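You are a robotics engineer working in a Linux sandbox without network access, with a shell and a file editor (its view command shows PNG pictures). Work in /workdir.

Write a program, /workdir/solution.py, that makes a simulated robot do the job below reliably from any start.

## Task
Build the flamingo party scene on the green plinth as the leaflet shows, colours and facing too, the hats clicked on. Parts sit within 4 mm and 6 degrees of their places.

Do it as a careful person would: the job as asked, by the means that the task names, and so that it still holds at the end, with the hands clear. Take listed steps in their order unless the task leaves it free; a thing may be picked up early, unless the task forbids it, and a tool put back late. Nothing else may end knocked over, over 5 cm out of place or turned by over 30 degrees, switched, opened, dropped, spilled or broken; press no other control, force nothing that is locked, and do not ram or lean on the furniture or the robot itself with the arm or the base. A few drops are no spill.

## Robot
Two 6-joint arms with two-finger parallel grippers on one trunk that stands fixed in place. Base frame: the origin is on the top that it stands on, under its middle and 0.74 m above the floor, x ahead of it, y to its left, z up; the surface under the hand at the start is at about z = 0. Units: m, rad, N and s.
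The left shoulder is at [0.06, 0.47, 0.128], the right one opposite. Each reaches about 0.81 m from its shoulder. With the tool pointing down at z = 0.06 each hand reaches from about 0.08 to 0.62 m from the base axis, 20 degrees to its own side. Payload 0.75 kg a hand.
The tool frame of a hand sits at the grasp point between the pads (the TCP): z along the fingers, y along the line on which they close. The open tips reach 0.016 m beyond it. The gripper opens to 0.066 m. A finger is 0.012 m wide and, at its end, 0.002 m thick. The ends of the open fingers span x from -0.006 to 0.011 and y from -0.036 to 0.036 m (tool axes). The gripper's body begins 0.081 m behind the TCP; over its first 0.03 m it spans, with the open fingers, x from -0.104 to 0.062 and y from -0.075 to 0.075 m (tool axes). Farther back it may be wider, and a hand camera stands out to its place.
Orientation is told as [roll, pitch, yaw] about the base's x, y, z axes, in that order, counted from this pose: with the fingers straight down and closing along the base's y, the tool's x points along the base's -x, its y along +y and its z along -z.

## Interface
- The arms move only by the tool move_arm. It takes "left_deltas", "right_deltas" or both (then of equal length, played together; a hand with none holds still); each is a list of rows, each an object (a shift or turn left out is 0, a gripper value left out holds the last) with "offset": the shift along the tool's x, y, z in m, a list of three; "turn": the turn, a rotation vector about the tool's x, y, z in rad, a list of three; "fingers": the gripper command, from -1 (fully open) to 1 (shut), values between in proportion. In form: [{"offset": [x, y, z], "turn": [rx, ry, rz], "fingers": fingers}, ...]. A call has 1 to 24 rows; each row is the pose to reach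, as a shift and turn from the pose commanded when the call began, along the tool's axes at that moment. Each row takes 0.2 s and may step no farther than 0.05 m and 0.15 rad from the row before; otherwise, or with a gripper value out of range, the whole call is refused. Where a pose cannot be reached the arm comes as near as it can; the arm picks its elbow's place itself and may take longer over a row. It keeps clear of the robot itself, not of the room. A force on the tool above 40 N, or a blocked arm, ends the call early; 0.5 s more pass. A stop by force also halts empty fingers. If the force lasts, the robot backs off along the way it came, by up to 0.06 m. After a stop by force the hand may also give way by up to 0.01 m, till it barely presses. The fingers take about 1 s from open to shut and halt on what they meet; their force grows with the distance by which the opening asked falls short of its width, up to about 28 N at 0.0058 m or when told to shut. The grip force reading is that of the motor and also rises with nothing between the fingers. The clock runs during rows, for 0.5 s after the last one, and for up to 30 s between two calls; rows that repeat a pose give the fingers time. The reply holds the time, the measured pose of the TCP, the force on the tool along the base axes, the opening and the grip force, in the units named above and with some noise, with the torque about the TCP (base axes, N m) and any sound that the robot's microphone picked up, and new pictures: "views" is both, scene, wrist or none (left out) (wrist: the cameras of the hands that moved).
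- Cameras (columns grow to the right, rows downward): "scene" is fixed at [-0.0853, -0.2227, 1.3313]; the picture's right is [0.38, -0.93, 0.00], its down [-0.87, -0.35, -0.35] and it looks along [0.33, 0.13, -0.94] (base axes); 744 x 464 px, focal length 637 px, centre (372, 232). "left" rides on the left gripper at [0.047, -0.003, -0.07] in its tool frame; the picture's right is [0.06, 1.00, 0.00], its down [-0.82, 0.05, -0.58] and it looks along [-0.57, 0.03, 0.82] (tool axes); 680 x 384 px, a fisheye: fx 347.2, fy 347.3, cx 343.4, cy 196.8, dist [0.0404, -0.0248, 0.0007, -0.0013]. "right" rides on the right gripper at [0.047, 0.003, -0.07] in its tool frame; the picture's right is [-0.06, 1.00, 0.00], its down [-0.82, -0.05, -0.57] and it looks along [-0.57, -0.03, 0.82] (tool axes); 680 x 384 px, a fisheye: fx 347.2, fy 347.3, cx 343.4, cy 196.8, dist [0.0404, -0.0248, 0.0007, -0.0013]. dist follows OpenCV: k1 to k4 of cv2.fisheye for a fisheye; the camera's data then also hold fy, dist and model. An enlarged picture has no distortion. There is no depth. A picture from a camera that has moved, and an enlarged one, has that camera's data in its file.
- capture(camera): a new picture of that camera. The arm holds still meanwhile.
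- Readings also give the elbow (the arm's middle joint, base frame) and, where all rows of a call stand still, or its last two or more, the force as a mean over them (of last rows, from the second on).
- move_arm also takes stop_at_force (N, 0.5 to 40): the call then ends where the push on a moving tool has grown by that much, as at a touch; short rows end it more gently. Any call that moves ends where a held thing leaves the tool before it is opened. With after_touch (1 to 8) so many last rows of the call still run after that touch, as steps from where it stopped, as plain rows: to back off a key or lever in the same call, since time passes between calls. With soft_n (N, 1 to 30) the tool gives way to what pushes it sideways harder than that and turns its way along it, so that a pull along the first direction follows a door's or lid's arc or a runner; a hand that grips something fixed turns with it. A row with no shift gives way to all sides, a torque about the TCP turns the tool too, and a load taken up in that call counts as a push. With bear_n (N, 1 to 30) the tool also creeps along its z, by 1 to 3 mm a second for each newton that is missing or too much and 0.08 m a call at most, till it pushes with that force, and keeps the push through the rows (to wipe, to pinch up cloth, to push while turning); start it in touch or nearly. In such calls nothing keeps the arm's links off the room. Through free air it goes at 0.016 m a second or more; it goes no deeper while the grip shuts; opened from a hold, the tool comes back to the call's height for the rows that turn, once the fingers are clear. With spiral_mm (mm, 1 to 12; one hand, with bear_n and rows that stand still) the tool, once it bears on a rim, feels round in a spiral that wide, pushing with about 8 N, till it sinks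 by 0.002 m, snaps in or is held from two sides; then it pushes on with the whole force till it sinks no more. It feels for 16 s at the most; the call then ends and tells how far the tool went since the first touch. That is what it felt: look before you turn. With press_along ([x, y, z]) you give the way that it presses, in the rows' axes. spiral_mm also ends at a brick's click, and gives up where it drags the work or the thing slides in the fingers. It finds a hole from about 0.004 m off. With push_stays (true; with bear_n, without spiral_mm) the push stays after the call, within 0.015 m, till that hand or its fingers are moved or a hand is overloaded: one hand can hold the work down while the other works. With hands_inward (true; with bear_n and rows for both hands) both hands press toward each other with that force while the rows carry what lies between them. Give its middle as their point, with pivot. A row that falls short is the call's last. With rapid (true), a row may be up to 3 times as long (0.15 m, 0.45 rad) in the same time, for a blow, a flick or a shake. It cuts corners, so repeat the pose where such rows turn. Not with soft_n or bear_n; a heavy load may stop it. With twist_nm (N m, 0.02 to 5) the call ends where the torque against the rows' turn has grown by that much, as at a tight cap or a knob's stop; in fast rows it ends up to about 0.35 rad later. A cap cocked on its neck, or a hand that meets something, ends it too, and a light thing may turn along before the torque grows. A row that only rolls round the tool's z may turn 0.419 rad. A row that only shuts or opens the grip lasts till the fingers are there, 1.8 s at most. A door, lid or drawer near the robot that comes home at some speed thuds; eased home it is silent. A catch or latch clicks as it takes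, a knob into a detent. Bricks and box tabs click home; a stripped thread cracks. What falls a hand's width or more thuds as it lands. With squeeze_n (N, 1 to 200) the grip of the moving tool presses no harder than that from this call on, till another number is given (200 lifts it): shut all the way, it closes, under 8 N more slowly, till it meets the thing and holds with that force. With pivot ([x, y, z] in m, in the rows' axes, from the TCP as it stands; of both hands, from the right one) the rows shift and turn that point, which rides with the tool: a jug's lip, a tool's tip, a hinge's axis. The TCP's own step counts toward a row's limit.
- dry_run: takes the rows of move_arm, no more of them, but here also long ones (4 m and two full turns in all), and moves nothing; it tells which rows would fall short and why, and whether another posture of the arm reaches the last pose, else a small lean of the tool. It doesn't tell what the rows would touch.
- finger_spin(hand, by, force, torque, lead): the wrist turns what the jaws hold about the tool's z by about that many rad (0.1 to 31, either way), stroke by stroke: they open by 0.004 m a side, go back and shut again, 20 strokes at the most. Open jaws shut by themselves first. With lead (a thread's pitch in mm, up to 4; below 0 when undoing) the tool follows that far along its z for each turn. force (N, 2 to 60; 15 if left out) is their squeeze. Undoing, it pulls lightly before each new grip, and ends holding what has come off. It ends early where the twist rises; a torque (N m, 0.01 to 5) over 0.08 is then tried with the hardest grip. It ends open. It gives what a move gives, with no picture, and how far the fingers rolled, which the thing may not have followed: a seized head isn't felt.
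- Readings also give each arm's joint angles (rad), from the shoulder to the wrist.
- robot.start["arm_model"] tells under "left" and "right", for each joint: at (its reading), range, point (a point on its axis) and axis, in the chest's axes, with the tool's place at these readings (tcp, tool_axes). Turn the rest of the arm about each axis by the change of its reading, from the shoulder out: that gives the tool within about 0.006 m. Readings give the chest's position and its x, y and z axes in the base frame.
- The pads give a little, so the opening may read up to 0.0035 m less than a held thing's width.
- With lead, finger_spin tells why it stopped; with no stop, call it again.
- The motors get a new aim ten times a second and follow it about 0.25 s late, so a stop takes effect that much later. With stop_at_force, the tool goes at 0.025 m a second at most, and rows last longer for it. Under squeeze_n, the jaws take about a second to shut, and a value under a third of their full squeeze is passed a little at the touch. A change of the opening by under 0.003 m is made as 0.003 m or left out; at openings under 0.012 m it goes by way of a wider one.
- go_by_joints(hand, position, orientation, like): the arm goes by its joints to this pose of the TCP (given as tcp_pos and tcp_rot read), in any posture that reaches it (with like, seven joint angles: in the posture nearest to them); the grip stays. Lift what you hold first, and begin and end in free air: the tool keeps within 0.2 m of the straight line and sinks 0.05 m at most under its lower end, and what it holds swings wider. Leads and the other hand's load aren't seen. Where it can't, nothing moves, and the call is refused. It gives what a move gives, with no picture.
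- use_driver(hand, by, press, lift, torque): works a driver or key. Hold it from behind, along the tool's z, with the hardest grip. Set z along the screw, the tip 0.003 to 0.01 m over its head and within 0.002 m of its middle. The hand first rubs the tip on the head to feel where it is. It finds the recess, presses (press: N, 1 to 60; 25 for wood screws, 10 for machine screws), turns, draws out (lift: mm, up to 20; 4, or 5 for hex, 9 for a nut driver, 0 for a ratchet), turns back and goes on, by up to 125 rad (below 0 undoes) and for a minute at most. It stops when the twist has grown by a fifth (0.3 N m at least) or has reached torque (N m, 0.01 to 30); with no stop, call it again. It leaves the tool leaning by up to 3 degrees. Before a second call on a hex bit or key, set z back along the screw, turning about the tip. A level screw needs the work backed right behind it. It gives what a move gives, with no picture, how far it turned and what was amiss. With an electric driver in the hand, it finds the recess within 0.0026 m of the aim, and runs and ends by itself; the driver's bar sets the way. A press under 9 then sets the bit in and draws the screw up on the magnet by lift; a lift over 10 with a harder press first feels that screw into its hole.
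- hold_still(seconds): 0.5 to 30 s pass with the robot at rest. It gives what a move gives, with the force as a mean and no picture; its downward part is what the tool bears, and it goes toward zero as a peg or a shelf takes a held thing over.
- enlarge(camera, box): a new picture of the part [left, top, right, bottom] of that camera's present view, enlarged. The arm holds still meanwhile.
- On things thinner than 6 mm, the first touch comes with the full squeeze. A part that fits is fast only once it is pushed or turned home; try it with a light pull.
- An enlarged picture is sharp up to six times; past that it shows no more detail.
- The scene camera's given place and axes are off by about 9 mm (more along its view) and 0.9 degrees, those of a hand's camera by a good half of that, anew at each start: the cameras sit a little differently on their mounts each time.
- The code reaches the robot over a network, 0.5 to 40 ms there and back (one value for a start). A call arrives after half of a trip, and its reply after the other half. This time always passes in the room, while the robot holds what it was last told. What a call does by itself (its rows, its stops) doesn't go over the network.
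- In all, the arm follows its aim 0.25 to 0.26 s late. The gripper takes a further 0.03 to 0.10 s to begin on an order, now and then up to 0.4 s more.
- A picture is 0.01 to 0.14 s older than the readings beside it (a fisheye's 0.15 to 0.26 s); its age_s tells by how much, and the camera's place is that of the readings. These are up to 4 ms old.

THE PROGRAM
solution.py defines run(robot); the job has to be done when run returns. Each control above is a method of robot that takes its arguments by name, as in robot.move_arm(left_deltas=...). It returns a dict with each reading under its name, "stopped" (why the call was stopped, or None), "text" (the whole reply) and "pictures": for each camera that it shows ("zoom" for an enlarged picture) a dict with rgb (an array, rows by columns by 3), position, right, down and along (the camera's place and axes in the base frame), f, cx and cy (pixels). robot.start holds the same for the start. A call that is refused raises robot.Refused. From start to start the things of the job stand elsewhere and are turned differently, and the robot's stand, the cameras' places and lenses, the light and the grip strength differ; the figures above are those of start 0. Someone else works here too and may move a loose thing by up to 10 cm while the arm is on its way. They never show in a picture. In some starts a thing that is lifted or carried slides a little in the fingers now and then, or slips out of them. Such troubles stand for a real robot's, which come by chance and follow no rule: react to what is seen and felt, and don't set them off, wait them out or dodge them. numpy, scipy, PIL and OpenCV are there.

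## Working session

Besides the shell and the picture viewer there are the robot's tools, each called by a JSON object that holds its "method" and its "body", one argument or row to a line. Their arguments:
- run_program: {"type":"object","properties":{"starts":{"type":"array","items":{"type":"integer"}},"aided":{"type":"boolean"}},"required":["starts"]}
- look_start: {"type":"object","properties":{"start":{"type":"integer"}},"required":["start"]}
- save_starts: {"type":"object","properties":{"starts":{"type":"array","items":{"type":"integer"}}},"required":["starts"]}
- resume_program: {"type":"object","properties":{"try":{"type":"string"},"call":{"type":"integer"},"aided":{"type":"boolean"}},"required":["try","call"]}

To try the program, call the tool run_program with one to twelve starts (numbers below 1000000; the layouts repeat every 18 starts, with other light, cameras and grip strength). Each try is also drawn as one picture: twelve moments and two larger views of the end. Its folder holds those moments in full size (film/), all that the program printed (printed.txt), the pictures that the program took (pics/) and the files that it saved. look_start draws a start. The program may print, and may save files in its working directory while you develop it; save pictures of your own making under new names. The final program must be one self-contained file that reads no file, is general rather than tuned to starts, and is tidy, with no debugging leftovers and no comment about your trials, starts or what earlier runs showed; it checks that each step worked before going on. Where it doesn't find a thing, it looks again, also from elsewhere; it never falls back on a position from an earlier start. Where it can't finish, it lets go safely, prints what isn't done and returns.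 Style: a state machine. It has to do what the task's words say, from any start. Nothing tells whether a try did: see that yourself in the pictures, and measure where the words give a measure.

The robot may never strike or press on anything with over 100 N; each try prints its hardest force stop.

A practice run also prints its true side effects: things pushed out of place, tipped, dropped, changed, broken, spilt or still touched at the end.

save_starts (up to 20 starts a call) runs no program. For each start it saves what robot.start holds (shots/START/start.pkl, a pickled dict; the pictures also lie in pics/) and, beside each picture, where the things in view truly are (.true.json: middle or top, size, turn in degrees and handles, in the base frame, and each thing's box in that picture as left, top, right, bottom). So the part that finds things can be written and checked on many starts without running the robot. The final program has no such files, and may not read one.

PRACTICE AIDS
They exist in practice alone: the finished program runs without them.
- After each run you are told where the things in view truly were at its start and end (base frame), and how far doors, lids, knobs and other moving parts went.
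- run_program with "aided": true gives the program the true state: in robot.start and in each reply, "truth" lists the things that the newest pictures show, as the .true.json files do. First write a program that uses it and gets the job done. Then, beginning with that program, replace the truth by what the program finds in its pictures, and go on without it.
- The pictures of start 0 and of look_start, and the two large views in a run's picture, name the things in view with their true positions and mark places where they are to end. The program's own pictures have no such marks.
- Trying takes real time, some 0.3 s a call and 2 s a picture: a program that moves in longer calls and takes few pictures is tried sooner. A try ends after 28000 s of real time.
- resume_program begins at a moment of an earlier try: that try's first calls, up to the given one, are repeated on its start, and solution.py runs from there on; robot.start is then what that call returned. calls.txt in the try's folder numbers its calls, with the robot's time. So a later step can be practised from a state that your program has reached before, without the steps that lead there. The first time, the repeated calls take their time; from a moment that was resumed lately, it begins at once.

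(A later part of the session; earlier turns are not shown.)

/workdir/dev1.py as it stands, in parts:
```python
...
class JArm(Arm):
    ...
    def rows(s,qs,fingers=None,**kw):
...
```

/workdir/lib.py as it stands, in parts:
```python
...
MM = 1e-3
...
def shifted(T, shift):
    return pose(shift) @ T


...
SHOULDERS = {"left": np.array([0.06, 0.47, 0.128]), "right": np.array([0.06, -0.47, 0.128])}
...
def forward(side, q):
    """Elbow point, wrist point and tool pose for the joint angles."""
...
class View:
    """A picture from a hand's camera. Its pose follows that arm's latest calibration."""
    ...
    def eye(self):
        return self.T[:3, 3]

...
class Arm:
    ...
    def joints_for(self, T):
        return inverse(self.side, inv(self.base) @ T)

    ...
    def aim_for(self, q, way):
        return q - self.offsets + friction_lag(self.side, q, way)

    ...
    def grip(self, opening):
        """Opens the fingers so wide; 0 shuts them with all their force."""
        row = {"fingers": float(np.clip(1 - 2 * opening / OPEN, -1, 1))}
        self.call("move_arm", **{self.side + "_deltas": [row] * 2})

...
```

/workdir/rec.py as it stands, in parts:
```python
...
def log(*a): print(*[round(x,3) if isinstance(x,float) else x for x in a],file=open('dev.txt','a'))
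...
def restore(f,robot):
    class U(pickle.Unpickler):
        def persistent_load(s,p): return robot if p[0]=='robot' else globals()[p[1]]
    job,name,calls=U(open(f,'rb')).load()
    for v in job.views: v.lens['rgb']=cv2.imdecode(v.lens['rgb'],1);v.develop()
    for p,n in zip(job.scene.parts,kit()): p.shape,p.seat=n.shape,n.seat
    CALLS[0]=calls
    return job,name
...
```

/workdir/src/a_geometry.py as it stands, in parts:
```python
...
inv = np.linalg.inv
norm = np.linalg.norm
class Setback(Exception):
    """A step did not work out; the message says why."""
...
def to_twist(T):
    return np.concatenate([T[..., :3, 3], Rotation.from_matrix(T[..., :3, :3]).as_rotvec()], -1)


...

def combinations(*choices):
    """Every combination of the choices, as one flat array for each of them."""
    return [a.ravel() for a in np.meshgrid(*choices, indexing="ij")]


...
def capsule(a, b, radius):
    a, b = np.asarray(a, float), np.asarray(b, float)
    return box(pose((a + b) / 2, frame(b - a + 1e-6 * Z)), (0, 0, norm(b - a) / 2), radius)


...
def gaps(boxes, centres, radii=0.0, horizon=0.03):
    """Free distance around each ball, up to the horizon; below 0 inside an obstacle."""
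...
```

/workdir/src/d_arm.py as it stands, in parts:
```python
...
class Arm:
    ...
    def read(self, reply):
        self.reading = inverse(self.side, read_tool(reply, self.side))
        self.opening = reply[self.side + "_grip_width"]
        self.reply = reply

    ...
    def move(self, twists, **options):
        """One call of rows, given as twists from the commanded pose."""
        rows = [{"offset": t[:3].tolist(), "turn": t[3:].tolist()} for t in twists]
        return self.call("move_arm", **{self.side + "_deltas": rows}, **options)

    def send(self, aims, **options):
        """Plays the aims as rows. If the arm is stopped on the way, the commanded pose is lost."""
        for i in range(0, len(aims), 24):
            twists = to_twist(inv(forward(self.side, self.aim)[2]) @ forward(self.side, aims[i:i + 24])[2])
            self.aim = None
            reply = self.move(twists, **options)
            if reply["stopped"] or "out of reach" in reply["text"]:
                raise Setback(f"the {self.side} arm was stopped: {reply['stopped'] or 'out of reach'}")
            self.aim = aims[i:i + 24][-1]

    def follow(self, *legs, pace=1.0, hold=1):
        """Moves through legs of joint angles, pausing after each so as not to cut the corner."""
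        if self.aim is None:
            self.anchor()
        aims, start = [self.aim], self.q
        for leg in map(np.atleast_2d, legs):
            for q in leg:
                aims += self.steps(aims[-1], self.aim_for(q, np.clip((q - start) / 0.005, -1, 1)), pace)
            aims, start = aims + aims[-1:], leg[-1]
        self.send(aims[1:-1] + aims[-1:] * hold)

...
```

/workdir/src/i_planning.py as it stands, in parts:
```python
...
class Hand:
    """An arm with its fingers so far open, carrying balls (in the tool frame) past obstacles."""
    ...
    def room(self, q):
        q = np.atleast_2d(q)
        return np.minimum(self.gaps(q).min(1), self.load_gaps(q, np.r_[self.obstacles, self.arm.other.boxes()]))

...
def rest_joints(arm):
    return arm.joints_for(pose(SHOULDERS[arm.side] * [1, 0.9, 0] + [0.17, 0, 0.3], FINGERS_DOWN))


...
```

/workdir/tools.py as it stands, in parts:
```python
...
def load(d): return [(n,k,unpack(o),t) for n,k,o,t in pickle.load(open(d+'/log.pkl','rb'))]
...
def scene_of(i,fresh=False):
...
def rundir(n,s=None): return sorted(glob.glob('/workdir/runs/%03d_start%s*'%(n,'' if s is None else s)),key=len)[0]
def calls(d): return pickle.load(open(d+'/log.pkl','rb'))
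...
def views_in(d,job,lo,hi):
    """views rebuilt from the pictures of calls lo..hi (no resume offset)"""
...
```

```bash
cd /workdir && cat src/i_planning.py src/k_job.py rec.py build.py tools.py exp/e1.py
```

```text
# ---------------------------------------------------------------- planning

FREE = 14 * MM      # the room that a hand keeps in transit
RANDOM = np.random.default_rng(0)


@dataclass
class Hand:
    """An arm with its fingers so far open, carrying balls (in the tool frame) past obstacles."""
    arm: Arm
    obstacles: np.ndarray
    opening: float = OPEN
    load: np.ndarray = None

    def gaps(self, q, horizon=0.025):
        """The room around each ball of the hand and the forearm; none where the joints can't go."""
        q = np.atleast_2d(q)
        balls = hand_balls(round(self.opening, 3))
        room = np.full((len(q), len(balls) + 6), -1.0)
        able = joint_room(q - self.arm.offsets) > 0
        elbow, wrist, tool = forward(self.arm.side, q[able])
        centres = apply(self.arm.base @ tool, balls[:, :3])
        forearm = np.linspace(elbow, wrist, 6, axis=1)[:, :5]
        offsets, along = centres[:, -25:-4] - wrist[:, None], unit(elbow - wrist)[:, None]
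        own = norm(offsets - along * np.maximum(np.sum(offsets * along, -1, keepdims=True), 0), axis=-1)
        others = gaps(self.arm.other.boxes(), centres, balls[:, 3] + 0.012, horizon)
        room[able] = np.c_[np.minimum(gaps(self.obstacles, centres, balls[:, 3], horizon), others),
                           gaps(np.r_[self.obstacles, self.arm.other.boxes()], forearm, 0.05, horizon),
                           np.where((own - balls[-25:-4, 3]).min(1) > 0.04, horizon, -1)]
        return room

    def load_gaps(self, q, obstacles):
        if self.load is None:
            return np.full(len(q), 1.0)
        return gaps(obstacles, apply(self.arm.tool_at(q), self.load[:, :3]), self.load[:, 3]).min(1)

    def room(self, q):
        q = np.atleast_2d(q)
        return np.minimum(self.gaps(q).min(1), self.load_gaps(q, np.r_[self.obstacles, self.arm.other.boxes()]))

    def way_out(self, T, rise=0.0):
        """Joint angles from the tool pose straight up by the rise, then straight on into free air."""
        ways = []
        for direction in (Z, -T[:3, 2], unit(Z - T[:3, 2])):
            distances = np.arange(0, 0.22, 0.008)[:, None]
            shifts = np.minimum(distances, rise) * Z + np.maximum(distances - rise, 0) * direction
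            q = self.arm.joints_for(shifted(T, shifts))
            hand, load = self.gaps(q).min(1), self.load_gaps(q, self.obstacles)
            free = np.flatnonzero((np.minimum(hand, load) > FREE + 3 * MM) & (distances[:, 0] > 0.03))
            if len(free) and np.abs(np.diff(q[:free[0] + 1], axis=0)).max() < 0.2:
                end = free[0] + 1
                rising = distances[:end, 0] <= rise
                tight = np.minimum(hand[:end], np.where(rising, 1, load[:end]))
                if tight.min() > min(hand[0], 2 * MM) - 1 * MM:
                    ways.append((np.exp(-tight / (4 * MM)).sum() + 0.03 * end, q[:end]))
        return min(ways, key=lambda way: way[0])[1] if ways else None

    def passable(self, a, b):
        count = 3 + int(np.abs(b - a) @ [0.7, 0.7, 0.5, 0.25, 0.3, 0.12] / 0.014)
        room = self.room(np.linspace(a, b, count))
        from_end = np.minimum(np.arange(count), np.arange(count)[::-1])
        return (room > np.minimum(FREE, min(room[0], room[-1]) - 2 * MM + 1.5 * MM * from_end))[1:-1].all()

    def route(self, start, goal):
        """Corners of a free path in joint space, found by lazy search among likely and random stops."""
        if self.passable(start, goal):
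            return [goal]
        ends = np.array([start, goal])
        shifts = np.array([Z * h for h in (0.04, 0.09, 0.16)] + [(-0.06, 0, 0.05)])[:, None]
        stops = np.vstack([*self.arm.joints_for(shifted(self.arm.tool_at(ends), shifts)), rest_joints(self.arm),
                           *(q + [0, -back, 0, 0, 0, 0] for q in (start, goal, ends.mean(0)) for back in (0.25, 0.6))])
        nodes, verdicts = ends, {(0, 1): False}
        for _ in range(4):
            nodes = np.r_[nodes, stops[self.room(stops) > FREE]]
            lengths = (np.abs(nodes[:, None] - nodes) * [3, 3, 2, 1, 1, 1]).max(-1) + 0.3
            for _ in range(40):
                for edge in (edge for edge, good in verdicts.items() if not good):
                    lengths[edge] = lengths[edge[::-1]] = np.inf
                before = dijkstra(lengths, indices=1, return_predecessors=True)[1]
                path = [0]
                while before[path[-1]] >= 0:
                    path.append(before[path[-1]])
                if path[-1] != 1:
                    break
                for edge in map(tuple, np.sort(np.c_[path[:-1], path[1:]])):
                    if edge not in verdicts:
                        verdicts[edge] = self.passable(*nodes[list(edge)])
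                    if not verdicts[edge]:
                        break
                else:
                    return list(nodes[path[1:]])
            stops = nodes[RANDOM.integers(len(nodes), size=16)] + RANDOM.normal(0, 0.25, (16, 6))
        return None

    def go(self, goal, *then, hold=1):
        route = self.route(self.arm.q, goal)
        if route is None:
            raise Setback(f"the {self.arm.side} arm found no free path")
        self.arm.follow(*route, *then, hold=hold)


def rest_joints(arm):
    return arm.joints_for(pose(SHOULDERS[arm.side] * [1, 0.9, 0] + [0.17, 0, 0.3], FINGERS_DOWN))


def viewpoints(arm, obstacles, sights, screens, elevations, distances, count=2):
    """Joint angles from which the hand's camera sees the sights past the screens, from several sides."""
    azimuth, elevation, distance, roll = combinations(np.arange(0, 360, 15) * DEG, np.array(elevations) * DEG,
                                                      distances, (0, -0.7, 0.7))
    q = arm.sighting(sights.mean(0), azimuth, elevation, distance, roll)
    able = np.flatnonzero(joint_room(q - arm.offsets) > 0.05)
    hand = Hand(arm, obstacles)
    able = able[hand.room(q[able]) > FREE + 4 * MM]
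    q, rays = q[able], heading(azimuth, -elevation)[able]
    eyes = (arm.tool_at(q) @ arm.mount)[:, None, :3, 3]
    shown = 1 - hidden(np.r_[screens, arm.other.boxes()], eyes, sights + 3 * MM * unit(eyes - sights)).mean(1)
    cost = (6 * (1 - shown) + 4 * distance[able] + 0.3 * np.abs(roll[able]) + np.where(shown < 0.3, 50, 0)
            + 1.5 * np.abs(elevation[able] - elevations[0] * DEG) + 0.3 * np.exp(-joint_room(q) / 0.2))
    crossing = norm(np.cross(rays[:, None], rays), axis=-1)
    travel = 0.25 * np.abs(q[:, None] - q).max(-1)
    pairs = cost[:, None] + cost + travel + 0.12 * np.abs(q - arm.q).max(-1)[:, None] + 1.2 / (crossing + 0.05)
    for _ in range(6):
        if not len(q) or pairs.min() > 40:
            break
        i, j = np.unravel_index(pairs.argmin(), pairs.shape)
        first = hand.route(arm.q, q[i])
        if first and hand.route(q[i], q[j]):
            return [q[i], q[j]][:count]
        alike = np.abs(q - q[j if first else i]).max(1) < 0.25
        pairs[alike], pairs[:, alike] = np.inf, np.inf
    raise Setback(f"the {arm.side} hand found nowhere to look from")


@dataclass
class Grip:
    arm: Arm
    G: np.ndarray       # the tool's pose in the part's frame
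    width: float
    opening: float
    cost: float = 0.0

    def hand(self, obstacles, shape=None):
        """The hand with open fingers, or with the part between them."""
        if shape is None:
            return Hand(self.arm, obstacles, self.opening)
        return Hand(self.arm, obstacles, self.width, np.c_[apply(inv(self.G), shape.balls[:, :3]), shape.balls[:, 3]])


def strain(hand, T):
    """How awkward each tool pose is; infinite where the hand can't be."""
    q = hand.arm.joints_for(T.reshape(-1, 4, 4))
    room = hand.gaps(q, 0.016)
    spare = np.where(hand_balls(OPEN)[:, 2] > 0, 1.5 * MM, 4 * MM)
    cost = (0.4 * np.exp(-room[:, :len(spare)].clip(0) / spare).sum(1) + 2 * np.exp(-joint_room(q).clip(0) / 0.12)
            + 0.6 * (1 + T[..., 2, 2].ravel()) + 0.15 * np.abs(q[:, 5]) + 1.5 * np.exp((0.45 - q[:, 2]) / 0.3))
    return np.where(room.min(1) > 0, cost, np.inf).reshape(T.shape[:-2])


def seated_poses(goal, shape):
    turns = shape.turns or 24
    return goal @ turn(2, np.arange(turns) * 2 * np.pi / turns)


def grips(arm, shape, T, obstacles, goal=None):
    """The ways to hold a part that lies at T, the best first; given a goal, only those that can seat it there."""
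    found = []
    for spot, width, spin, penalty in shape.holds:
        spins = np.arange(0, 360, 15) if spin is None else np.array([spin, spin + 180])
        width, tips = width * MM, (13, 9, 6) if width > 10 else (13, 7, 4, 2.5)
        spin, tilt, tip = np.meshgrid(spins * DEG, np.arange(-100, 101, 10) * DEG, np.array(tips) * MM, indexing="ij")
        G = (pose(np.r_[0, spot] * MM) @ turn(2, spin) @ turn(1, tilt) @ pose(axes=FINGERS_DOWN)
             @ pose((tip - 16 * MM)[..., None] * Z - 2.5 * MM * X))
        balls = hand_balls(round(width, 3))
        fits = gaps(shape.boxes, apply(G[0], balls[:, :3]), balls[:, 3], 0.002).min(-1) > -1 * MM
        level = np.abs((T @ G)[..., 2, 1])
        usable = fits & (level < 0.55) & ((T @ G)[..., 2, 2] < 0.1)
        hand = Hand(arm, obstacles, width + 7 * MM)
        cost = np.full(spin.shape, np.inf)
        cost[usable] = strain(hand, T @ G[usable])
        cost += 2 * level + 0.25 * (13 - tip / MM) + penalty
        if goal is not None:
            wanted = np.isfinite(cost).any(0)
            seating = strain(hand, seated_poses(goal, shape)[:, None, None] @ G[:1 + (shape.turns == 1), wanted])
            cost[:, wanted] += seating.min(0)
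        found += [Grip(arm, G[i], width, width + 7 * MM, cost[i]) for i in zip(*np.nonzero(np.isfinite(cost)))]
    return sorted(found, key=lambda grip: grip.cost)


# -------------------------------------------------------- the state machine

# The first look round, for the left hand (mirrored for the right): the point of the table looked at,
# azimuth and elevation of the line of sight, its length, and the camera's roll.
SURVEY = [(0.31, 0.0, -75, 50, 0.30, 0), (0.31, 0.0, -50, 70, 0.3, -70), (0.31, 0.0, -30, 65, 0.30, 0),
          (0.31, 0.0, -50, 70, 0.3, 60), (0.31, 0.0, -5, 55, 0.28, 0), (0.42, 0.1, -10, 70, 0.3, 0),
          (0.42, 0.2, 0, 50, 0.33, 0), (0.42, 0.33, 25, 60, 0.3, 0), (0.42, 0.36, -30, 75, 0.3, 0),
          (0.42, 0.2, -40, 70, 0.3, 0), (0.2, 0.12, -60, 75, 0.33, 0), (0.17, 0.1, -120, 65, 0.33, 0),
          (0.15, 0.22, -115, 75, 0.33, 0), (0.2, 0.33, -90, 70, 0.33, 0), (0.22, 0.4, -40, 85, 0.33, 0),
          (0.26, 0.46, 15, 70, 0.33, 0)]


class Job:
    """Each state is a method that does its step, checks it, and returns the next state."""

    def __init__(self, robot):
        self.arms = [Arm(robot, side) for side in SHOULDERS]
        self.arms[0].other, self.arms[1].other = self.arms[::-1]
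        self.scene = self.part = self.grip = None
        self.views = []

    # ---- helpers

    def free_hand(self, arm):
        return Hand(arm, self.scene.obstacles())

    def park(self, arm):
        if np.abs(arm.q - rest_joints(arm)).max() > 0.1:
            self.free_hand(arm).go(rest_joints(arm))

    def close_views(self, arm, sights, frame_points, screens, elevations, distances):
        views = []
        for q in viewpoints(arm, self.scene.obstacles(), sights, screens, elevations, distances):
            self.free_hand(arm).go(q, hold=3)
            views.append(arm.zoom(frame_points))
        return views

    def all_grips(self, T, goal):
        obstacles = self.scene.obstacles(self.part)
        return sorted((grip for arm in self.arms for grip in grips(arm, self.part.shape, T, obstacles, goal)),
                      key=lambda grip: grip.cost)

    # ---- states

    def survey(self):
        views = []
        self.arms[0].follow(rest_joints(self.arms[0]))
        for arm in self.arms[::-1]:
            mirror = np.sign(SHOULDERS[arm.side][1])
            for x, y, azimuth, elevation, distance, roll in SURVEY:
                target = np.array([x, y * mirror if y else -0.04, 0.02])
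                arm.follow(arm.sighting(target, mirror * azimuth * DEG, elevation * DEG, distance, mirror * roll * DEG),
                           hold=2)
                views.append(arm.look())
            arm.follow(rest_joints(arm))
        self.scene = Scene(calibrate(self.arms, views), views)
        self.scene.find(self.scene.parts, views)
        return self.choose

    def choose(self):
        self.part = next((part for part in self.scene.parts if not part.seated and part.T is not None), None)
        return self.locate if self.part else None

    def locate(self):
        part, scene = self.part, self.scene
        for arm in self.arms:
            self.park(arm)
        options = self.all_grips(part.T, scene.goal(part)) or self.all_grips(part.T, None)
        arm = options[0].arm if options else min(self.arms, key=lambda a: norm(SHOULDERS[a.side] - part.heart))
        sights = apply(part.T, part.shape.mark_points[:, :] * [0, 1, 1])
        extent = norm(part.shape.corners - part.shape.heart, axis=1).max() + 0.012
        around = part.heart + extent * np.r_[np.eye(3), -np.eye(3)]
        distance = max(0.17, 2.3 * extent)
        self.views = self.close_views(arm, sights, around, scene.obstacles(part), (50, 35, 65, 80),
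                                      (distance, distance + 0.05, distance + 0.11))
        scene.find([part], self.views)
        if part.T is None:
            raise Setback(f"the {part} is not where it was")
        return self.plan

    def plan(self):
        part, scene = self.part, self.scene
        obstacles, goal = scene.obstacles(part), scene.goal(part)
        for grip in self.all_grips(part.T, goal)[:30]:
            T = part.T @ grip.G
            if (grip.hand(obstacles).way_out(T) is not None
                    and grip.hand(obstacles, part.shape).way_out(T, 0.018) is not None):
                self.grip = grip
                return self.grasp
        raise Setback(f"no way to hold the {part}")

    def grasp(self):
        part, scene, grip = self.part, self.scene, self.grip
        arm, obstacles = grip.arm, scene.obstacles(part)
        self.park(arm.other)
        way = grip.hand(obstacles).way_out(part.T @ grip.G)
        arm.grip(grip.opening)
        Hand(arm, scene.obstacles(), grip.opening).go(way[-1], way[::-1], hold=2)
        log("grasp error", 1000 * to_twist(inv(part.T @ grip.G) @ arm.tool))
        arm.grip(0)
        log("width", arm.opening, arm.reply[arm.side + "_grasp_force"])
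        self.held = inv(arm.tool) @ part.T
        grip.G = inv(self.held)
        arm.follow(grip.hand(obstacles, part.shape).way_out(arm.tool, 0.018), hold=2)
        part.T = arm.tool @ self.held
        return self.carry

    def seating(self):
        """The seated pose that suits the part as it lies in the hand."""
        part, grip = self.part, self.grip
        poses = seated_poses(self.scene.goal(part), part.shape)
        return poses[strain(grip.hand(self.scene.obstacles(part)), poses @ grip.G).argmin()]

    def carry(self):
        part, scene, grip = self.part, self.scene, self.grip
        self.target = self.seating()
        hand = grip.hand(scene.obstacles(part), part.shape)
        way = hand.way_out(shifted(self.target @ grip.G, (part.shape.depth + 0.008) * Z), 0.008)
        hand.go(way[-1], way[::-1], hold=2)
        part.T = grip.arm.tool @ inv(grip.G)
        return self.align

    def measure(self):
        """Lets the other hand see how the part lies in the fingers."""
        part, scene, grip = self.part, self.scene, self.grip
        part.T = grip.arm.tool @ inv(grip.G)
        foot, mouth = part.T[:3, 3], scene.mouth(part)[:3, 3]
        sights = np.r_[[mouth + 1 * MM * Z], apply(part.T, np.outer((0, 0.15, 0.3), part.shape.height * Z))]
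        around = np.r_[apply(part.T, part.shape.corners), mouth + 0.03 * np.r_[np.eye(3)[:2], -np.eye(3)[:2]]]
        self.views = self.close_views(grip.arm.other, sights, around, scene.obstacles(part), (30, 20, 40, 52),
                                      (0.16, 0.2, 0.26, 0.33))
        log("rims", [scene.register(view, scene.things()) for view in self.views])
        fit = fit_outline(part, part.T, self.views, scene.obstacles(part), (7, 5, 3, 1.5, 0.7))
        log("in hand", 1000 * to_twist(inv(part.T) @ fit.T), fit.support, 1000 * np.sqrt(np.diag(fit.doubt)))
        part.T, grip.G = fit.T, inv(fit.T) @ grip.arm.tool

    def align(self):
        self.measure()
        return None


import pickle, time, traceback, copy, os
LOG=[];CALLS=[0]
def pack(o):
    o=dict(o)
    if 'pictures' in o: o['pictures']={c:{**p,'rgb':np.zeros(0)} for c,p in o['pictures'].items()}
    return o
class Rec:
    def __init__(s,r): s.r=r; s.start=r.start; s.Refused=r.Refused; s.tag=''
    def __getattr__(s,n):
        def f(**kw):
            CALLS[0]+=1
            o=getattr(s.r,n)(**kw); LOG.append((n,kw,pack(o),s.tag)); s.t=o.get('t',s.__dict__.get('t',0)); return o
        return f
def log(*a): print(*[round(x,3) if isinstance(x,float) else x for x in a],file=open('dev.txt','a'))
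class Pk(pickle.Pickler):
    def persistent_id(s,o):
        if isinstance(o,Rec): return ('robot',)
        if isinstance(o,type) and globals().get(o.__name__) is o and o.__module__==Rec.__module__: return ('class',o.__name__)
    def reducer_override(s,o):
        if type(o).__module__==Rec.__module__ and not isinstance(o,type):
            d=dict(o.__dict__)
            if isinstance(o,View):
                d['lens']={**d['lens'],'rgb':cv2.imencode('.jpg',np.ascontiguousarray(d['lens']['rgb'],'u1'),[1,97])[1]};del d['rgb'],d['paints']
            if isinstance(o,Arm): d['reply']=pack(d['reply']);d['lens']={**d['lens'],'rgb':np.zeros(d['lens']['rgb'].shape[:2]+(0,))}
            return object.__new__,(type(o),),d
        return NotImplemented
def save(o,f):
    with open(f,'wb') as h: Pk(h).dump(o)
def restore(f,robot):
    class U(pickle.Unpickler):
        def persistent_load(s,p): return robot if p[0]=='robot' else globals()[p[1]]
    job,name,calls=U(open(f,'rb')).load()
    for v in job.views: v.lens['rgb']=cv2.imdecode(v.lens['rgb'],1);v.develop()
    for p,n in zip(job.scene.parts,kit()): p.shape,p.seat=n.shape,n.seat
    CALLS[0]=calls
    return job,name
def step(job,state,robot):
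    """runs one state, logging and saving"""
    robot.tag=state.__name__;t=time.process_time()
    if job.scene is not None: save((job,state.__name__,CALLS[0]),'s%04d_%s.pkl'%(CALLS[0],state.__name__))
    log('==',CALLS[0],state.__name__,job.part,'t=%.0f cpu=%.0f'%(robot.__dict__.get('t',0),t))
    return state()
def run(robot):
    np.set_printoptions(precision=2,suppress=True,linewidth=200)
    try: main(Rec(robot))
    except Exception: log(traceback.format_exc()); print(traceback.format_exc()[-600:])
    finally: pickle.dump(LOG,open('log.pkl','wb'))
import glob,sys
def lib(): return ''.join(open(f).read() for f in sorted(glob.glob('/workdir/src/*.py')))
if __name__=='__main__':
    open('/workdir/lib.py','w').write(lib())
    if len(sys.argv)>1:
        extra='' if sys.argv[1]=='final' else '\n\n'+open('/workdir/rec.py').read()+'\n\n'+open(sys.argv[1]).read()
        open('/workdir/solution.py','w').write(lib().rstrip()+'\n'+extra)
import sys,pickle,glob,json,time,os; sys.path.insert(0,'/workdir')
import build; open('/workdir/lib.py','w').write(build.lib()); exec(compile(build.lib(),'/workdir/lib.py','exec'))
os.path.exists('/workdir/viz/a.png') and os.remove('/workdir/viz/a.png')
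np.set_printoptions(precision=2,suppress=True,linewidth=200)
def unpack(o):
    o=dict(o)
    if 'pictures' in o: o['pictures']={c:{**p,'rgb':cv2.imdecode(p['rgb'],1) if p['rgb'].ndim<3 else p['rgb']} for c,p in o['pictures'].items()}
    return o
def load(d): return [(n,k,unpack(o),t) for n,k,o,t in pickle.load(open(d+'/log.pkl','rb'))]
class Fake:
    Refused=KeyError
    def __init__(s,start): s.start=start
def arms_of(start):
    r=Fake(start);A={n:Arm(r,n) for n in SHOULDERS};A['left'].other=A['right'];A['right'].other=A['left'];return A
def tile(ims,cols,w=None,f='viz/a.png'):
    ims=[np.clip(i,0,255).astype('u1') for i in ims]
    if w: ims=[cv2.resize(i,(w,int(i.shape[0]*w/i.shape[1])),interpolation=cv2.INTER_AREA if w<i.shape[1] else cv2.INTER_CUBIC) for i in ims]
    H=max(i.shape[0] for i in ims);W=max(i.shape[1] for i in ims)
    ims=[np.pad(i,((0,H-i.shape[0]),(0,W-i.shape[1]),(0,0))) for i in ims]
    while len(ims)%cols: ims.append(ims[0]*0)
    cv2.imwrite('/workdir/'+f,np.vstack([np.hstack(ims[i:i+cols]) for i in range(0,len(ims),cols)])[:,:,::-1])
def sdir(i): return '/workdir/runs/%s_start%d'%('012' if i<3 else '013' if i<15 else '014',i)
def survey(i):
    L=load(sdir(i));A=arms_of(L[0][2]);V=[];truth={}
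    for n,k,o,t in L:
        for a in A.values(): a.read(o) if 'left_tcp_pos' in o else 0
        if t=='view':
            for c,p in o['pictures'].items(): V.append(View(A[c],p))
        for th in o.get('truth',[]): truth[(th['name'],tuple(np.round(th['centre'],2)))]=th
    return A,V,list(truth.values())
def calibrated(i):
    A,V,truth=survey(i);f='/workdir/cache/cal%d.pkl'%i
    if not os.path.exists(f):
        os.makedirs('/workdir/cache',exist_ok=True);P=calibrate(list(A.values()),V)
        pickle.dump((P,{n:(a.offsets,a.mount,a.base,a.blind,a.gains) for n,a in A.items()}),open(f,'wb'))
    P,C=pickle.load(open(f,'rb'))
    for n,a in A.items(): a.offsets,a.mount,a.base,a.blind,a.gains=C[n]
    for v in V: v.place();v.develop()
    return A,V,P,truth
def mosaic(V,O,U,W,ur,wr,s=1.):
    w,u=np.meshgrid(np.arange(wr[1],wr[0],-s),np.arange(ur[0],ur[1],s),indexing='ij')
    Xs=O+(u[...,None]*U+w[...,None]*W)*MM;st=[]
    for v in V:
        c=v.sample(v.project(Xs));c[~v.covers(Xs)|(norm(Xs-v.eye,axis=-1)>.5)]=np.nan;st.append(c.astype('f2'))
    st=np.sort(np.array(st),0);n=np.isfinite(st).sum(0)
    return np.nan_to_num(np.take_along_axis(st,(np.maximum(n-1,0)//2)[None],0)[0].astype('f4'))
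def grid(im,ur,wr,s,g=10,lab=2):
    im=np.ascontiguousarray(np.clip(im,0,255).astype('u1'));ov=im.copy()
    for a in range(int(np.ceil(ur[0]/g))*g,int(ur[1])+1,g):
        x=int(round((a-ur[0])/s));cv2.line(ov,(x,0),(x,9999),(0,255,255),1)
        if a%(lab*g)==0:[cv2.putText(i,str(a),(x+1,12),0,.4,(255,0,0)) for i in (im,ov)]
    for a in range(int(np.ceil(wr[0]/g))*g,int(wr[1])+1,g):
        y=int(round((wr[1]-a)/s));cv2.line(ov,(0,y),(9999,y),(0,255,255),1)
        if a%(lab*g)==0:[cv2.putText(i,str(a),(1,y-1),0,.4,(255,0,0)) for i in (im,ov)]
    return cv2.addWeighted(im,.75,ov,.25,0)
def rect(V,O,U,W,ur,wr,s,g=10,gam=1): return grid(255*(mosaic(V,np.array(O),np.array(U),np.array(W),ur,wr,s)/255)**gam,ur,wr,s,g)
def zooms(d,A): return [View(A[k['camera']],o['pictures']['zoom']) for n,k,o,t in load(d) if n=='enlarge']

import copy
def scene_of(i,fresh=False):
    A,V,P,tr=calibrated(i);f='/workdir/cache/scene%d.pkl'%i
    if fresh or not os.path.exists(f):
        S=Scene(P,V);pickle.dump({k:v for k,v in S.__dict__.items() if k!='parts'},open(f,'wb'))
    S=Scene.__new__(Scene);S.__dict__.update(pickle.load(open(f,'rb')));S.parts=kit()
    g='/workdir/cache/parts%d.pkl'%i
    if os.path.exists(g):
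        for p,T in zip(S.parts,pickle.load(open(g,'rb'))): p.T=T
    return A,V,S,tr
def overlay(v,parts,crop=None,size=300,T=None):
    """draws outlines; crop=(point,half metres)"""
    im=v.rgb;o=np.zeros(2);k=1.
    if crop is not None:
        c=v.project(crop[0]);h=crop[1]/v.pixel_size(crop[0]);o=c-h;k=size/(2*h)
        im=cv2.warpAffine(im,np.array([[k,0,-k*o[0]],[0,k,-k*o[1]]]),(size,size),flags=cv2.INTER_CUBIC)
    im=im.copy()
    for p in parts:
        if p.T is None and T is None: continue
        pts=outline(p.shape,p.T if T is None else T,v,4/k)[0]
        for u in (v.project(pts)-o)*k:
            if abs(u).max()<5000: cv2.circle(im,(int(u[0]*8),int(u[1]*8)),7,(255,0,0) if p.colour in('teal','blue','beige','purple') else (0,0,255),-1,cv2.LINE_AA,3)
    return im[::-1,::-1]
exec(compile(open('/workdir/rec.py').read(),'/workdir/rec.py','exec'))
def rundir(n,s=None): return sorted(glob.glob('/workdir/runs/%03d_start%s*'%(n,'' if s is None else s)),key=len)[0]
def calls(d): return pickle.load(open(d+'/log.pkl','rb'))
def state(d,call,name='*'): return restore(sorted(glob.glob('%s/s%04d_%s.pkl'%(d,call,name)),key=os.path.getmtime)[0],None)[0]
def views_in(d,job,lo,hi):
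    """views rebuilt from the pictures of calls lo..hi (no resume offset)"""
    V=[];L=calls(d);A={a.side:a for a in job.arms};off=int(open(d+'/calls.txt').read().split('\\n')[-2].split()[0])-len(L) if 0 else 0
    for i,(n,k,o,t) in enumerate(L,1):
        if 'left_tcp_pos' in o:
            for a in job.arms: a.read(o)
        if lo<=i<=hi and n in('capture','enlarge') and k['camera']!='scene':
            (c,p),=o['pictures'].items();f=glob.glob('%s/pics/%03d_*.png'%(d,i))[0]
            V.append(View(A[k['camera']],{**p,'rgb':cv2.imread(f)[:,:,::-1]}))
    return V
def main(robot):
    job=Job(robot);state=job.survey
    while state: state=step(job,state,robot)
    save((job,'align',CALLS[0]),'s%04d_end.pkl'%CALLS[0])
    log([(str(p),p.T is not None and round(p.score,2)) for p in job.scene.parts])
```

View /workdir/start0/pics/000_scene.png

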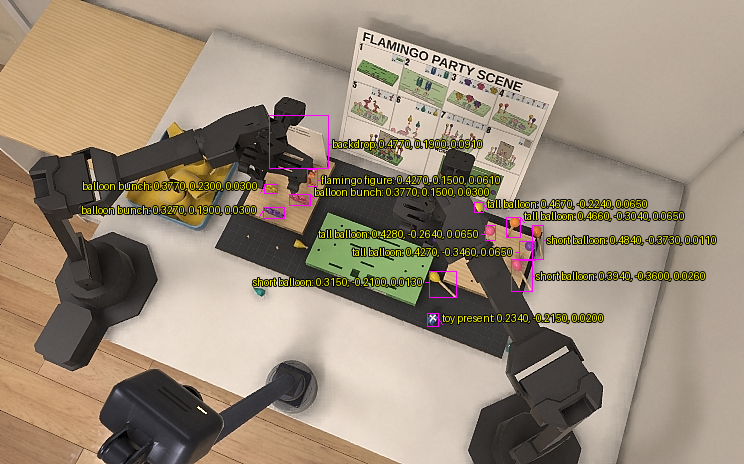

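```bash
cd /workdir && cat exp/dry.py t.py; cat > t.py <<'E'
from tools import *
s=pickle.load(open('shots/0/start.pkl','rb'))
for j in s['arm_model']['left'].items():
    print(j)
E
python3 t.py
```

```text
def main(robot):
    job=Job(robot);rng=np.random.default_rng(int(abs(robot.start['left_tcp_pos'][0])*1e5));out=[]
    for a in job.arms: a.follow(rest_joints(a))
    a=job.arms[1]
    T0=forward(a.side,a.aim)[2]
    while len(out)<260:
        p=rng.uniform((-.05,-.6,.02),(.35,.1,.3));z=unit(rng.normal(size=3)*.8-Z)
        if z[2]>.1: continue
        q=inverse(a.side,pose(p,frame(z,rng.normal(size=3))))
        if joint_room(q)<0 or abs(q[0])>2.2: continue
        e,w,T=forward(a.side,q);b=hand_balls(OPEN);c=apply(T,b[:,:3]);sh=SHOULDERS[a.side]
        g=gaps(np.r_[capsule(sh*[1,1,0],sh,.05),capsule(sh,e,.04),capsule(0*Z,Z,.05),capsule(e,w+.1*unit(e-w),.03)],c,b[:,3],.1).min()
        if not -.01<g<.07 or (c[:,2]-b[:,3]).min()<0: continue
        aims=np.linspace(a.aim,q,9)[1:]
        tw=to_twist(inv(T0)@forward(a.side,aims)[2])
        try: o=robot.dry_run(right_deltas=[{'offset':t[:3].tolist(),'turn':t[3:].tolist()} for t in tw])
        except robot.Refused as r: log(r);continue
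        out.append((aims,o['text']))
    pickle.dump(out,open('dry.pkl','wb'))
from tools import *
import re,collections
D=sum((pickle.load(open(rundir(16,s)+'/dry.pkl','rb')) for s in(0,1)),[])
J=collections.defaultdict(list)
for aims,t in D:
    m=re.search(r'row (\d+): joint (\d)',t)
    if m: J[m.group(2)].append(aims[int(m.group(1))-1])
for k,v in J.items():
    v=np.array(v);print(k,len(v));print(v[:5])
    j=int(k)-1-(int(k)>3);print(np.sort(v[:,j]))
Q,Yv,F=pickle.load(open('cache/dry.pkl','rb'))
e,w,T=forward('right',Q);b=hand_balls(OPEN);c=apply(T,b[:,:3])-SHOULDERS['right']*[1,1,0]
k=(Yv==1)&(F['upper']>.06)
for i in np.flatnonzero(k):
    r=norm(c[i,:,:2],axis=1)-b[:,3];j=np.argmin(np.hypot(r,np.maximum(c[i,:,2]-.1,0)));print(Q[i],j,c[i,j]*1000,round(r[j]*1000),round(F['pole'][i]*1000))
('at', [0.89134, 0.21607, 0.0, 1.31074, -0.00035, 1.62647, 0.89047])
('range', [[-3.05433, 3.05433], [-1.81514, 1.22173], [0.0, 0.0], [0.03491, 3.10669], [-3.05433, 3.05433], [-1.8326, 2.19911], [-3.05433, 3.05433]])
('point', [[0.06, 0.47, -0.048], [0.06, 0.47, 0.0], [0.06, 0.47, 0.0], [0.137, 0.3747, 0.2803], [0.2625, 0.2193, 0.2891], [0.3253, 0.1416, 0.2935], [0.3246, 0.1425, 0.1888]])
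('axis', [[0.0, 0.0, -1.0], [0.7779, 0.6284, 0.0], [0.0, 0.0, 0.0], [0.7779, 0.6284, 0.0], [-0.6278, 0.7772, -0.044], [0.7779, 0.6284, 0.0004], [0.007, -0.0093, 0.9999]])
('slides', [False, False, False, False, False, False, False])
('tcp', [0.324, 0.1434, 0.0938])
('tool_axes', [[-1.0, 0.0001, 0.0062], [0.0002, 1.0, 0.0093], [-0.0062, 0.0093, -0.9999]])
```

```bash
cd /workdir && cat > t2.py <<'E'
from tools import *
import collections
for r in (0,1):
    D=pickle.load(open('runs/016_start%d/dry.pkl'%r,'rb'))
    print(len(D))
    n=0
    for aims,text in D:
        if 'joint 6' in text or 'joint 4' in text:
            n+=1
            if n<4:
                print(np.array(aims));print(text)
E
python3 t2.py
```

```text
260
[[ 0.31 -0.51  1.8   0.07  1.82 -0.11]
 [ 0.35 -0.43  1.76  0.13  1.77 -0.48]
 [ 0.39 -0.36  1.72  0.2   1.73 -0.85]
 [ 0.43 -0.28  1.68  0.27  1.68 -1.22]
 [ 0.47 -0.21  1.64  0.33  1.63 -1.59]
 [ 0.51 -0.13  1.6   0.4   1.59 -1.97]
 [ 0.55 -0.05  1.56  0.46  1.54 -2.34]
 [ 0.59  0.02  1.52  0.53  1.49 -2.71]]
right hand would fall short: row 8 (row 8: joint 6 at its end (1 is at the shoulder); short by 0.004 m and 0.541 rad; another posture of the arm reaches the last pose)
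[[ 0.5  -0.51  1.9  -0.17  1.77 -0.06]
 [ 0.73 -0.44  1.95 -0.34  1.67 -0.39]
 [ 0.95 -0.36  2.   -0.5   1.58 -0.72]
 [ 1.18 -0.29  2.05 -0.67  1.48 -1.05]
 [ 1.41 -0.22  2.1  -0.84  1.39 -1.38]
 [ 1.64 -0.15  2.15 -1.01  1.29 -1.71]
 [ 1.87 -0.07  2.2  -1.17  1.19 -2.04]
 [ 2.1   0.    2.26 -1.34  1.1  -2.37]]
right hand would fall short: row 6, 7, 8 (row 6: joint 6 at its end (1 is at the shoulder); short by 0.016 m and 1.082 rad; another posture of the arm reaches the last pose)
[[ 0.17 -0.49  1.89 -0.02  1.85  0.59]
 [ 0.07 -0.4   1.93 -0.04  1.83  0.92]
 [-0.03 -0.31  1.98 -0.07  1.82  1.25]
 [-0.13 -0.23  2.02 -0.09  1.8   1.58]
 [-0.23 -0.14  2.06 -0.11  1.79  1.91]
 [-0.33 -0.05  2.11 -0.13  1.77  2.23]
 [-0.43  0.04  2.15 -0.15  1.75  2.56]
 [-0.53  0.13  2.19 -0.18  1.74  2.89]]
right hand would fall short: row 8 (row 8: joint 6 at its end (1 is at the shoulder); short by 0.003 m and 0.419 rad; another posture of the arm reaches the last pose)
260
[[-0.   -0.48  1.9  -0.02  1.84  0.56]
 [-0.27 -0.37  1.96 -0.04  1.81  0.85]
 [-0.54 -0.26  2.01 -0.06  1.77  1.14]
 [-0.8  -0.16  2.07 -0.08  1.74  1.43]
 [-1.07 -0.05  2.12 -0.1   1.71  1.72]
 [-1.34  0.06  2.18 -0.12  1.68  2.01]
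 [-1.61  0.17  2.23 -0.14  1.65  2.3 ]
 [-1.87  0.27  2.29 -0.16  1.62  2.59]]
right hand would fall short: row 6, 7, 8 (row 6: joint 6 at its end (1 is at the shoulder); short by 0.017 m and 1.484 rad; no clear posture reaches the last pose from here; it does with the tool turned by [0.192, -0.262, -0.401] rad about the base axes)
[[ 0.41 -0.51  1.88 -0.2   1.71  0.02]
 [ 0.55 -0.43  1.92 -0.4   1.55 -0.22]
 [ 0.7  -0.35  1.96 -0.61  1.39 -0.47]
 [ 0.84 -0.27  2.   -0.81  1.24 -0.71]
 [ 0.99 -0.19  2.04 -1.01  1.08 -0.96]
 [ 1.13 -0.11  2.07 -1.22  0.92 -1.2 ]
 [ 1.28 -0.04  2.11 -1.42  0.77 -1.45]
 [ 1.42  0.04  2.15 -1.62  0.61 -1.69]]
right hand would fall short: row 7, 8 (row 7: joint 6 at its end (1 is at the shoulder); short by 0.015 m and 0.785 rad; another posture of the arm reaches the last pose)
[[ 0.44 -0.51  1.86 -0.05  1.8   0.05]
 [ 0.62 -0.44  1.88 -0.1   1.73 -0.17]
 [ 0.8  -0.37  1.9  -0.14  1.66 -0.38]
 [ 0.98 -0.3   1.92 -0.19  1.59 -0.6 ]
 [ 1.15 -0.22  1.94 -0.24  1.52 -0.82]
 [ 1.33 -0.15  1.96 -0.29  1.45 -1.03]
 [ 1.51 -0.08  1.98 -0.34  1.38 -1.25]
 [ 1.69 -0.01  2.   -0.38  1.31 -1.46]]
right hand would fall short: row 8 (row 8: joint 6 at its end (1 is at the shoulder); short by 0.016 m and 1.588 rad; another posture of the arm reaches the last pose)
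```

```bash
cd /workdir && python3 - <<'E'
import re
p='src/d_arm.py';s=open(p).read()
old=s[s.index('    def send(self'):s.index('    def follow(self')]
new='''    def send(self, aims, **options):
        """Plays the aims as rows. If the arm is stopped on the way, the commanded pose is lost."""
        while len(aims):
            twists = to_twist(inv(forward(self.side, self.aim)[2]) @ forward(self.side, aims[:24])[2])
            count = np.argmax(np.r_[norm(twists[:, 3:], axis=1) > 2.4, True])
            self.aim = None
            reply = self.move(twists[:count], **options)
            if reply["stopped"] or "out of reach" in reply["text"]:
                raise Setback(f"the {self.side} arm was stopped: {reply['stopped'] or 'out of reach'}")
            self.aim, aims = aims[count - 1], aims[count:]

'''
s=s.replace(old,new);open(p,'w').write(s)
p='src/a_geometry.py';s=open(p).read()
s=s.replace('''def combinations(''','''def off_line(points, a, b):
    """How far the points are from the straight stretch between a and b."""
    along = np.sum((points - a) * (b - a), -1, keepdims=True) / np.sum((b - a) ** 2, -1, keepdims=True)
    return norm(points - a - along.clip(0, 1) * (b - a), axis=-1)


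def combinations(''');open(p,'w').write(s)
p='src/i_planning.py';s=open(p).read()
old=s[s.index('        offsets, along = centres'):s.index('        others = gaps(')]
new='''        shoulder, radii = SHOULDERS[self.arm.side], balls[:, 3]
        own = np.c_[off_line(centres[:, -25:-4], wrist[:, None], elbow[:, None]) - radii[-25:-4] - 0.04,
                    off_line(centres[:, ::3], shoulder * [1, 1, 0], shoulder * [1, 1, 0.9]) - radii[::3] - 0.108,
                    off_line(centres[:, -25:], shoulder, elbow[:, None]) - radii[-25:] - 0.066]
'''
s=s.replace(old,new).replace("np.where((own - balls[-25:-4, 3]).min(1) > 0.04, horizon, -1)]","np.where(own.min(1, initial=1) > 0, horizon, -1)]")
open(p,'w').write(s)
p='tools.py';s=open(p).read()
s=s[:s.index('def views_in')]+'''def views_in(d,job,lo,hi):
    """views rebuilt from the pictures of this try's own calls lo..hi (1-based index in log.pkl)"""
    V=[];L=calls(d);A={a.side:a for a in job.arms};files=[f for f in sorted(glob.glob(d+'/pics/*.png'),key=lambda f:int(os.path.basename(f).split('_')[0])) if int(os.path.basename(f).split('_')[0])>0]
    files=files[len(files)-sum(len(o.get('pictures',{})) for n,k,o,t in L):];j=0
    for i,(n,k,o,t) in enumerate(L,1):
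        if 'left_tcp_pos' in o and i<=hi:
            for a in job.arms: a.read(o)
        for c,p in o.get('pictures',{}).items():
            f=files[j];j+=1
            if lo<=i<=hi and k['camera']!='scene': V.append(View(A[k['camera']],{**p,'rgb':cv2.imread(f)[:,:,::-1]}))
    return V
'''
open(p,'w').write(s)
E
cat > t.py <<'E'
from tools import *
D=sum((pickle.load(open(rundir(16,s)+'/dry.pkl','rb')) for s in(0,1)),[])
A,V,S,tr=scene_of(0);a=A['right'];a.offsets=a.offsets*0;a.base=np.eye(4);A['left'].reading=rest_joints(A['left'])
h=Hand(a,capsule(0*Z,Z,.055))
import re,collections
C=collections.Counter()
for aims,t in D:
    if 'joint 6' in t or 'joint 4' in t: continue
    m=re.search(r'\(row (\d+)',t)
    k=int(m.group(1))-1 if m else 7
    C[(bool(m),bool(h.room(aims[k])[0]>0))]+=1
    if m and h.room(aims[k])[0]>0: print(aims[k],t[:130],h.room(aims[k]))
print(C)
E
export OMP_NUM_THREADS=1 OPENBLAS_NUM_THREADS=1; python3 t.py; ls runs/015_start0 runs/015_start0/pics | tr '\n' ' '; cat runs/015_start0/dev.txt; tail -5 runs/015_start0/calls.txt
```

```text
[ 0.85  0.67  0.72  0.96  1.77 -2.32] right hand would fall short: row 7, 8 (row 7: the arm is stretched; short by 0.037 m and 3.264 rad; another posture of the arm rea [0.03]
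[0.92 0.39 1.91 2.54 1.06 2.11] right hand would fall short: row 7, 8 (row 7: the arm is stretched; short by 0.051 m and 3.84 rad; another posture of the arm reac [0.03]
[-0.58  0.4   2.6   0.86  1.73 -1.64] right hand would fall short: row 8 (row 8: the arm would meet the robot's body; short by 0.003 m and 0.105 rad; no clear posture r [0.03]
[ 0.42 -0.37  2.46 -0.12  1.53  0.58] right hand would fall short: row 7, 8 (row 7: the arm would meet the robot's body; short by 0.005 m and 0.017 rad; no clear postur [0.03]
Counter({(False, True): 360, (False, False): 65, (True, False): 24, (True, True): 4})
runs/015_start0: calls.txt dev.txt film film.png log.pkl pics printed.txt s0069_choose.pkl s0069_locate.pkl s0073_grasp.pkl s0073_plan.pkl s0078_carry.pkl s0079_align.pkl s0083_end.pkl solution.py  runs/015_start0/pics: 000_left.json 000_left.png 000_right.json 000_right.png 000_scene.json 000_scene.png 006_right.json 006_right.png 008_right.json 008_right.png 011_right.json 011_right.png 013_right.json 013_right.png 016_right.json 016_right.png 018_right.json 018_right.png 020_right.json 020_right.png 023_right.json 023_right.png 025_right.json 025_right.png 027_right.json 027_right.png 030_right.json 030_right.png 032_right.json 032_right.png 034_right.json 034_right.png 037_right.json 037_right.png 039_right.json 039_right.png 041_right.json 041_right.png 045_left.json 045_left.png 048_left.json 048_left.png 050_left.json 050_left.png 053_left.json 053_left.png 055_left.json 055_left.png 058_left.json 058_left.png 060_left.json 060_left.png 062_left.json 062_left.png 065_left.json 065_left.png 067_left.json 067_left.png 069_left.json 069_left.png 072_left.json 072_left.png 074_left.json 074_left.png 076_left.json 076_left.png 079_left.json 079_left.png 081_left.json 081_left.png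 085_zoom.json 085_zoom.png 087_zoom.json 087_zoom.png 097_zoom.json 097_zoom.png 100_zoom.json 100_zoom.png == 0 survey None t=0 cpu=1
== 69 choose None t=81 cpu=35
== 69 locate blue present t=81 cpu=35
== 73 plan blue present t=117 cpu=35
== 73 grasp blue present t=117 cpu=35
grasp error [-0.87 -0.52 -0.63  1.65 -0.78 -1.41]
width 0.015 27.8
== 78 carry blue present t=128 cpu=35
== 79 align blue present t=131 cpu=35
rims [np.float64(0.575), np.float64(0.7383177570093458)]
in hand [-1.05  0.19 -1.93  9.33  7.61 10.01] 0.79816514 [ 0.15  0.24  0.21 14.88  9.47 23.88]
[('teal present', False), ('blue present', np.float64(0.76)), ('pink bunch', np.float64(0.89)), ('yellow bunch', np.float64(0.88)), ('purple bunch', np.float64(0.93)), ('pink short balloon', np.float64(0.86)), ('yellow short balloon', np.float64(0.93)), ('orange short balloon', np.float64(0.85)), ('purple short balloon', np.float64(0.83)), ('pink flamingo', np.float64(0.83)), ('orange flamingo', np.float64(0.81)), ('yellow hat', np.float64(0.86)), ('teal hat', np.float64(0.75)), ('purple tall balloon', np.float64(0.7)), ('yellow tall balloon', np.float64(0.84)), ('orange tall balloon', np.float64(0.79)), ('pink tall balloon', np.float64(0.73)), ('beige backdrop', np.float32(1.24))]
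79 131.2 s move_arm
80 134.8 s move_arm
81 134.8 s enlarge
82 138.6 s move_arm
83 138.6 s enlarge
```

```bash
cd /workdir && cat > exp/e2.py <<'E'
def main(robot):
    job,name=restore('/workdir/runs/015_start0/s0083_end.pkl',robot)
    a=job.grip.arm;rng=np.random.default_rng(1);out=[]
    a.follow(a.joints_for(shifted(a.tool,.02*Z)),hold=2)
    q0=a.q.copy()
    def go(aims):
        a.send(np.array(aims));return a.q.copy()
    mid=lambda: a.aim_for(a.q,0)
    for j in (4,3,0,2,5,1):
        e=np.eye(6)[j];w=-1 if j==2 else 1
        back=np.array([12,45,24,12,12,12])[j]*MM
        for trial in range(8):
            tgt=q0[j]+rng.uniform(-3,3)*MM
            base=mid();aim=base.copy();aim[j]=a.aim_for(np.where(e,tgt,a.q),w)[j]
            before=a.q.copy()
            q=go([aim-w*back*e]*2+[aim]*3)
            q2=go([mid()]*2)
            out.append(('ret',j,tgt,before,q,q2))
            log('ret',j,round(1000*(q[j]-tgt),2),'others',1000*(q-before)*(1-e),'park',1000*(q2-q))
        for step in (.5,1,2,-.5,-1,-2,1,1,-1,-1):
            tgt=a.q[j]+step*MM
            aim=mid();aim[j]=a.aim_for(np.where(e,tgt,a.q),np.sign(step))[j]
            before=a.q.copy()
            q=go([aim]*3)
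            log('step',j,step,round(1000*(q[j]-before[j]),2))
            go([mid()]*1)
E
python3 build.py exp/e2.py
```

```text
(no output)
```

{"method": "resume_program", "body": {
  "try": "015_start0",
  "call": 83
}}

```text
start 0: the program ran to its end; ended at 368 s after 217 calls; force stops 0; side effects: fs blue gift is still touched; picture: runs/017_start0/film.png
truly, at the start (base frame, m): flamingo figure middle [0.427, 0.23, 0.067], turned -90.0 degrees; flamingo figure middle [0.427, 0.15, 0.061], turned -90.0 degrees; balloon bunch middle [0.377, 0.23, 0.03], turned -90.0 degrees; balloon bunch middle [0.377, 0.15, 0.03], turned -90.0 degrees; balloon bunch middle [0.327, 0.19, 0.03], turned -90.0 degrees; backdrop middle [0.477, 0.19, 0.091], turned -90.0 degrees; tall balloon middle [0.427, -0.346, 0.065], turned -90.0 degrees; tall balloon middle [0.467, -0.224, 0.065], turned -90.0 degrees; short balloon middle [0.394, -0.36, 0.026], turned -59.0 degrees; short balloon middle [0.484, -0.373, 0.011], turned 122.0 degrees; tall balloon middle [0.466, -0.304, 0.065], turned -90.0 degrees; tall balloon middle [0.428, -0.264, 0.065], turned -90.0 degrees; short balloon middle [0.315, -0.21, 0.013], turned 158.0 degrees; short balloon middle [0.433, -0.148, 0.013], turned -61.0 degrees; toy present middle [0.239, -0.387, 0.014], turned 92.0 degrees; toy present middle [0.234, -0.215, 0.02], turned 71.0 degrees
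truly, at the end (base frame, m): flamingo figure middle [0.427, 0.23, 0.067], turned -90.0 degrees; flamingo figure middle [0.427, 0.15, 0.061], turned -90.0 degrees; balloon bunch middle [0.377, 0.23, 0.03], turned -90.0 degrees; balloon bunch middle [0.377, 0.15, 0.03], turned -90.0 degrees; balloon bunch middle [0.327, 0.19, 0.03], turned -90.0 degrees; backdrop middle [0.477, 0.19, 0.091], turned -90.0 degrees; tall balloon middle [0.427, -0.346, 0.065], turned -90.0 degrees; tall balloon middle [0.467, -0.224, 0.065], turned -90.0 degrees; short balloon middle [0.394, -0.36, 0.026], turned -59.0 degrees; short balloon middle [0.484, -0.373, 0.011], turned 122.0 degrees; tall balloon middle [0.466, -0.304, 0.065], turned -90.0 degrees; tall balloon middle [0.428, -0.264, 0.065], turned -90.0 degrees; short balloon middle [0.315, -0.21, 0.013], turned 158.0 degrees; short balloon middle [0.433, -0.148, 0.013], turned -61.0 degrees; toy present middle [0.285, -0.053, 0.053], turned 92.0 degrees; party hat middle [0.286, 0.107, 0.012], turned -151.0 degrees
```

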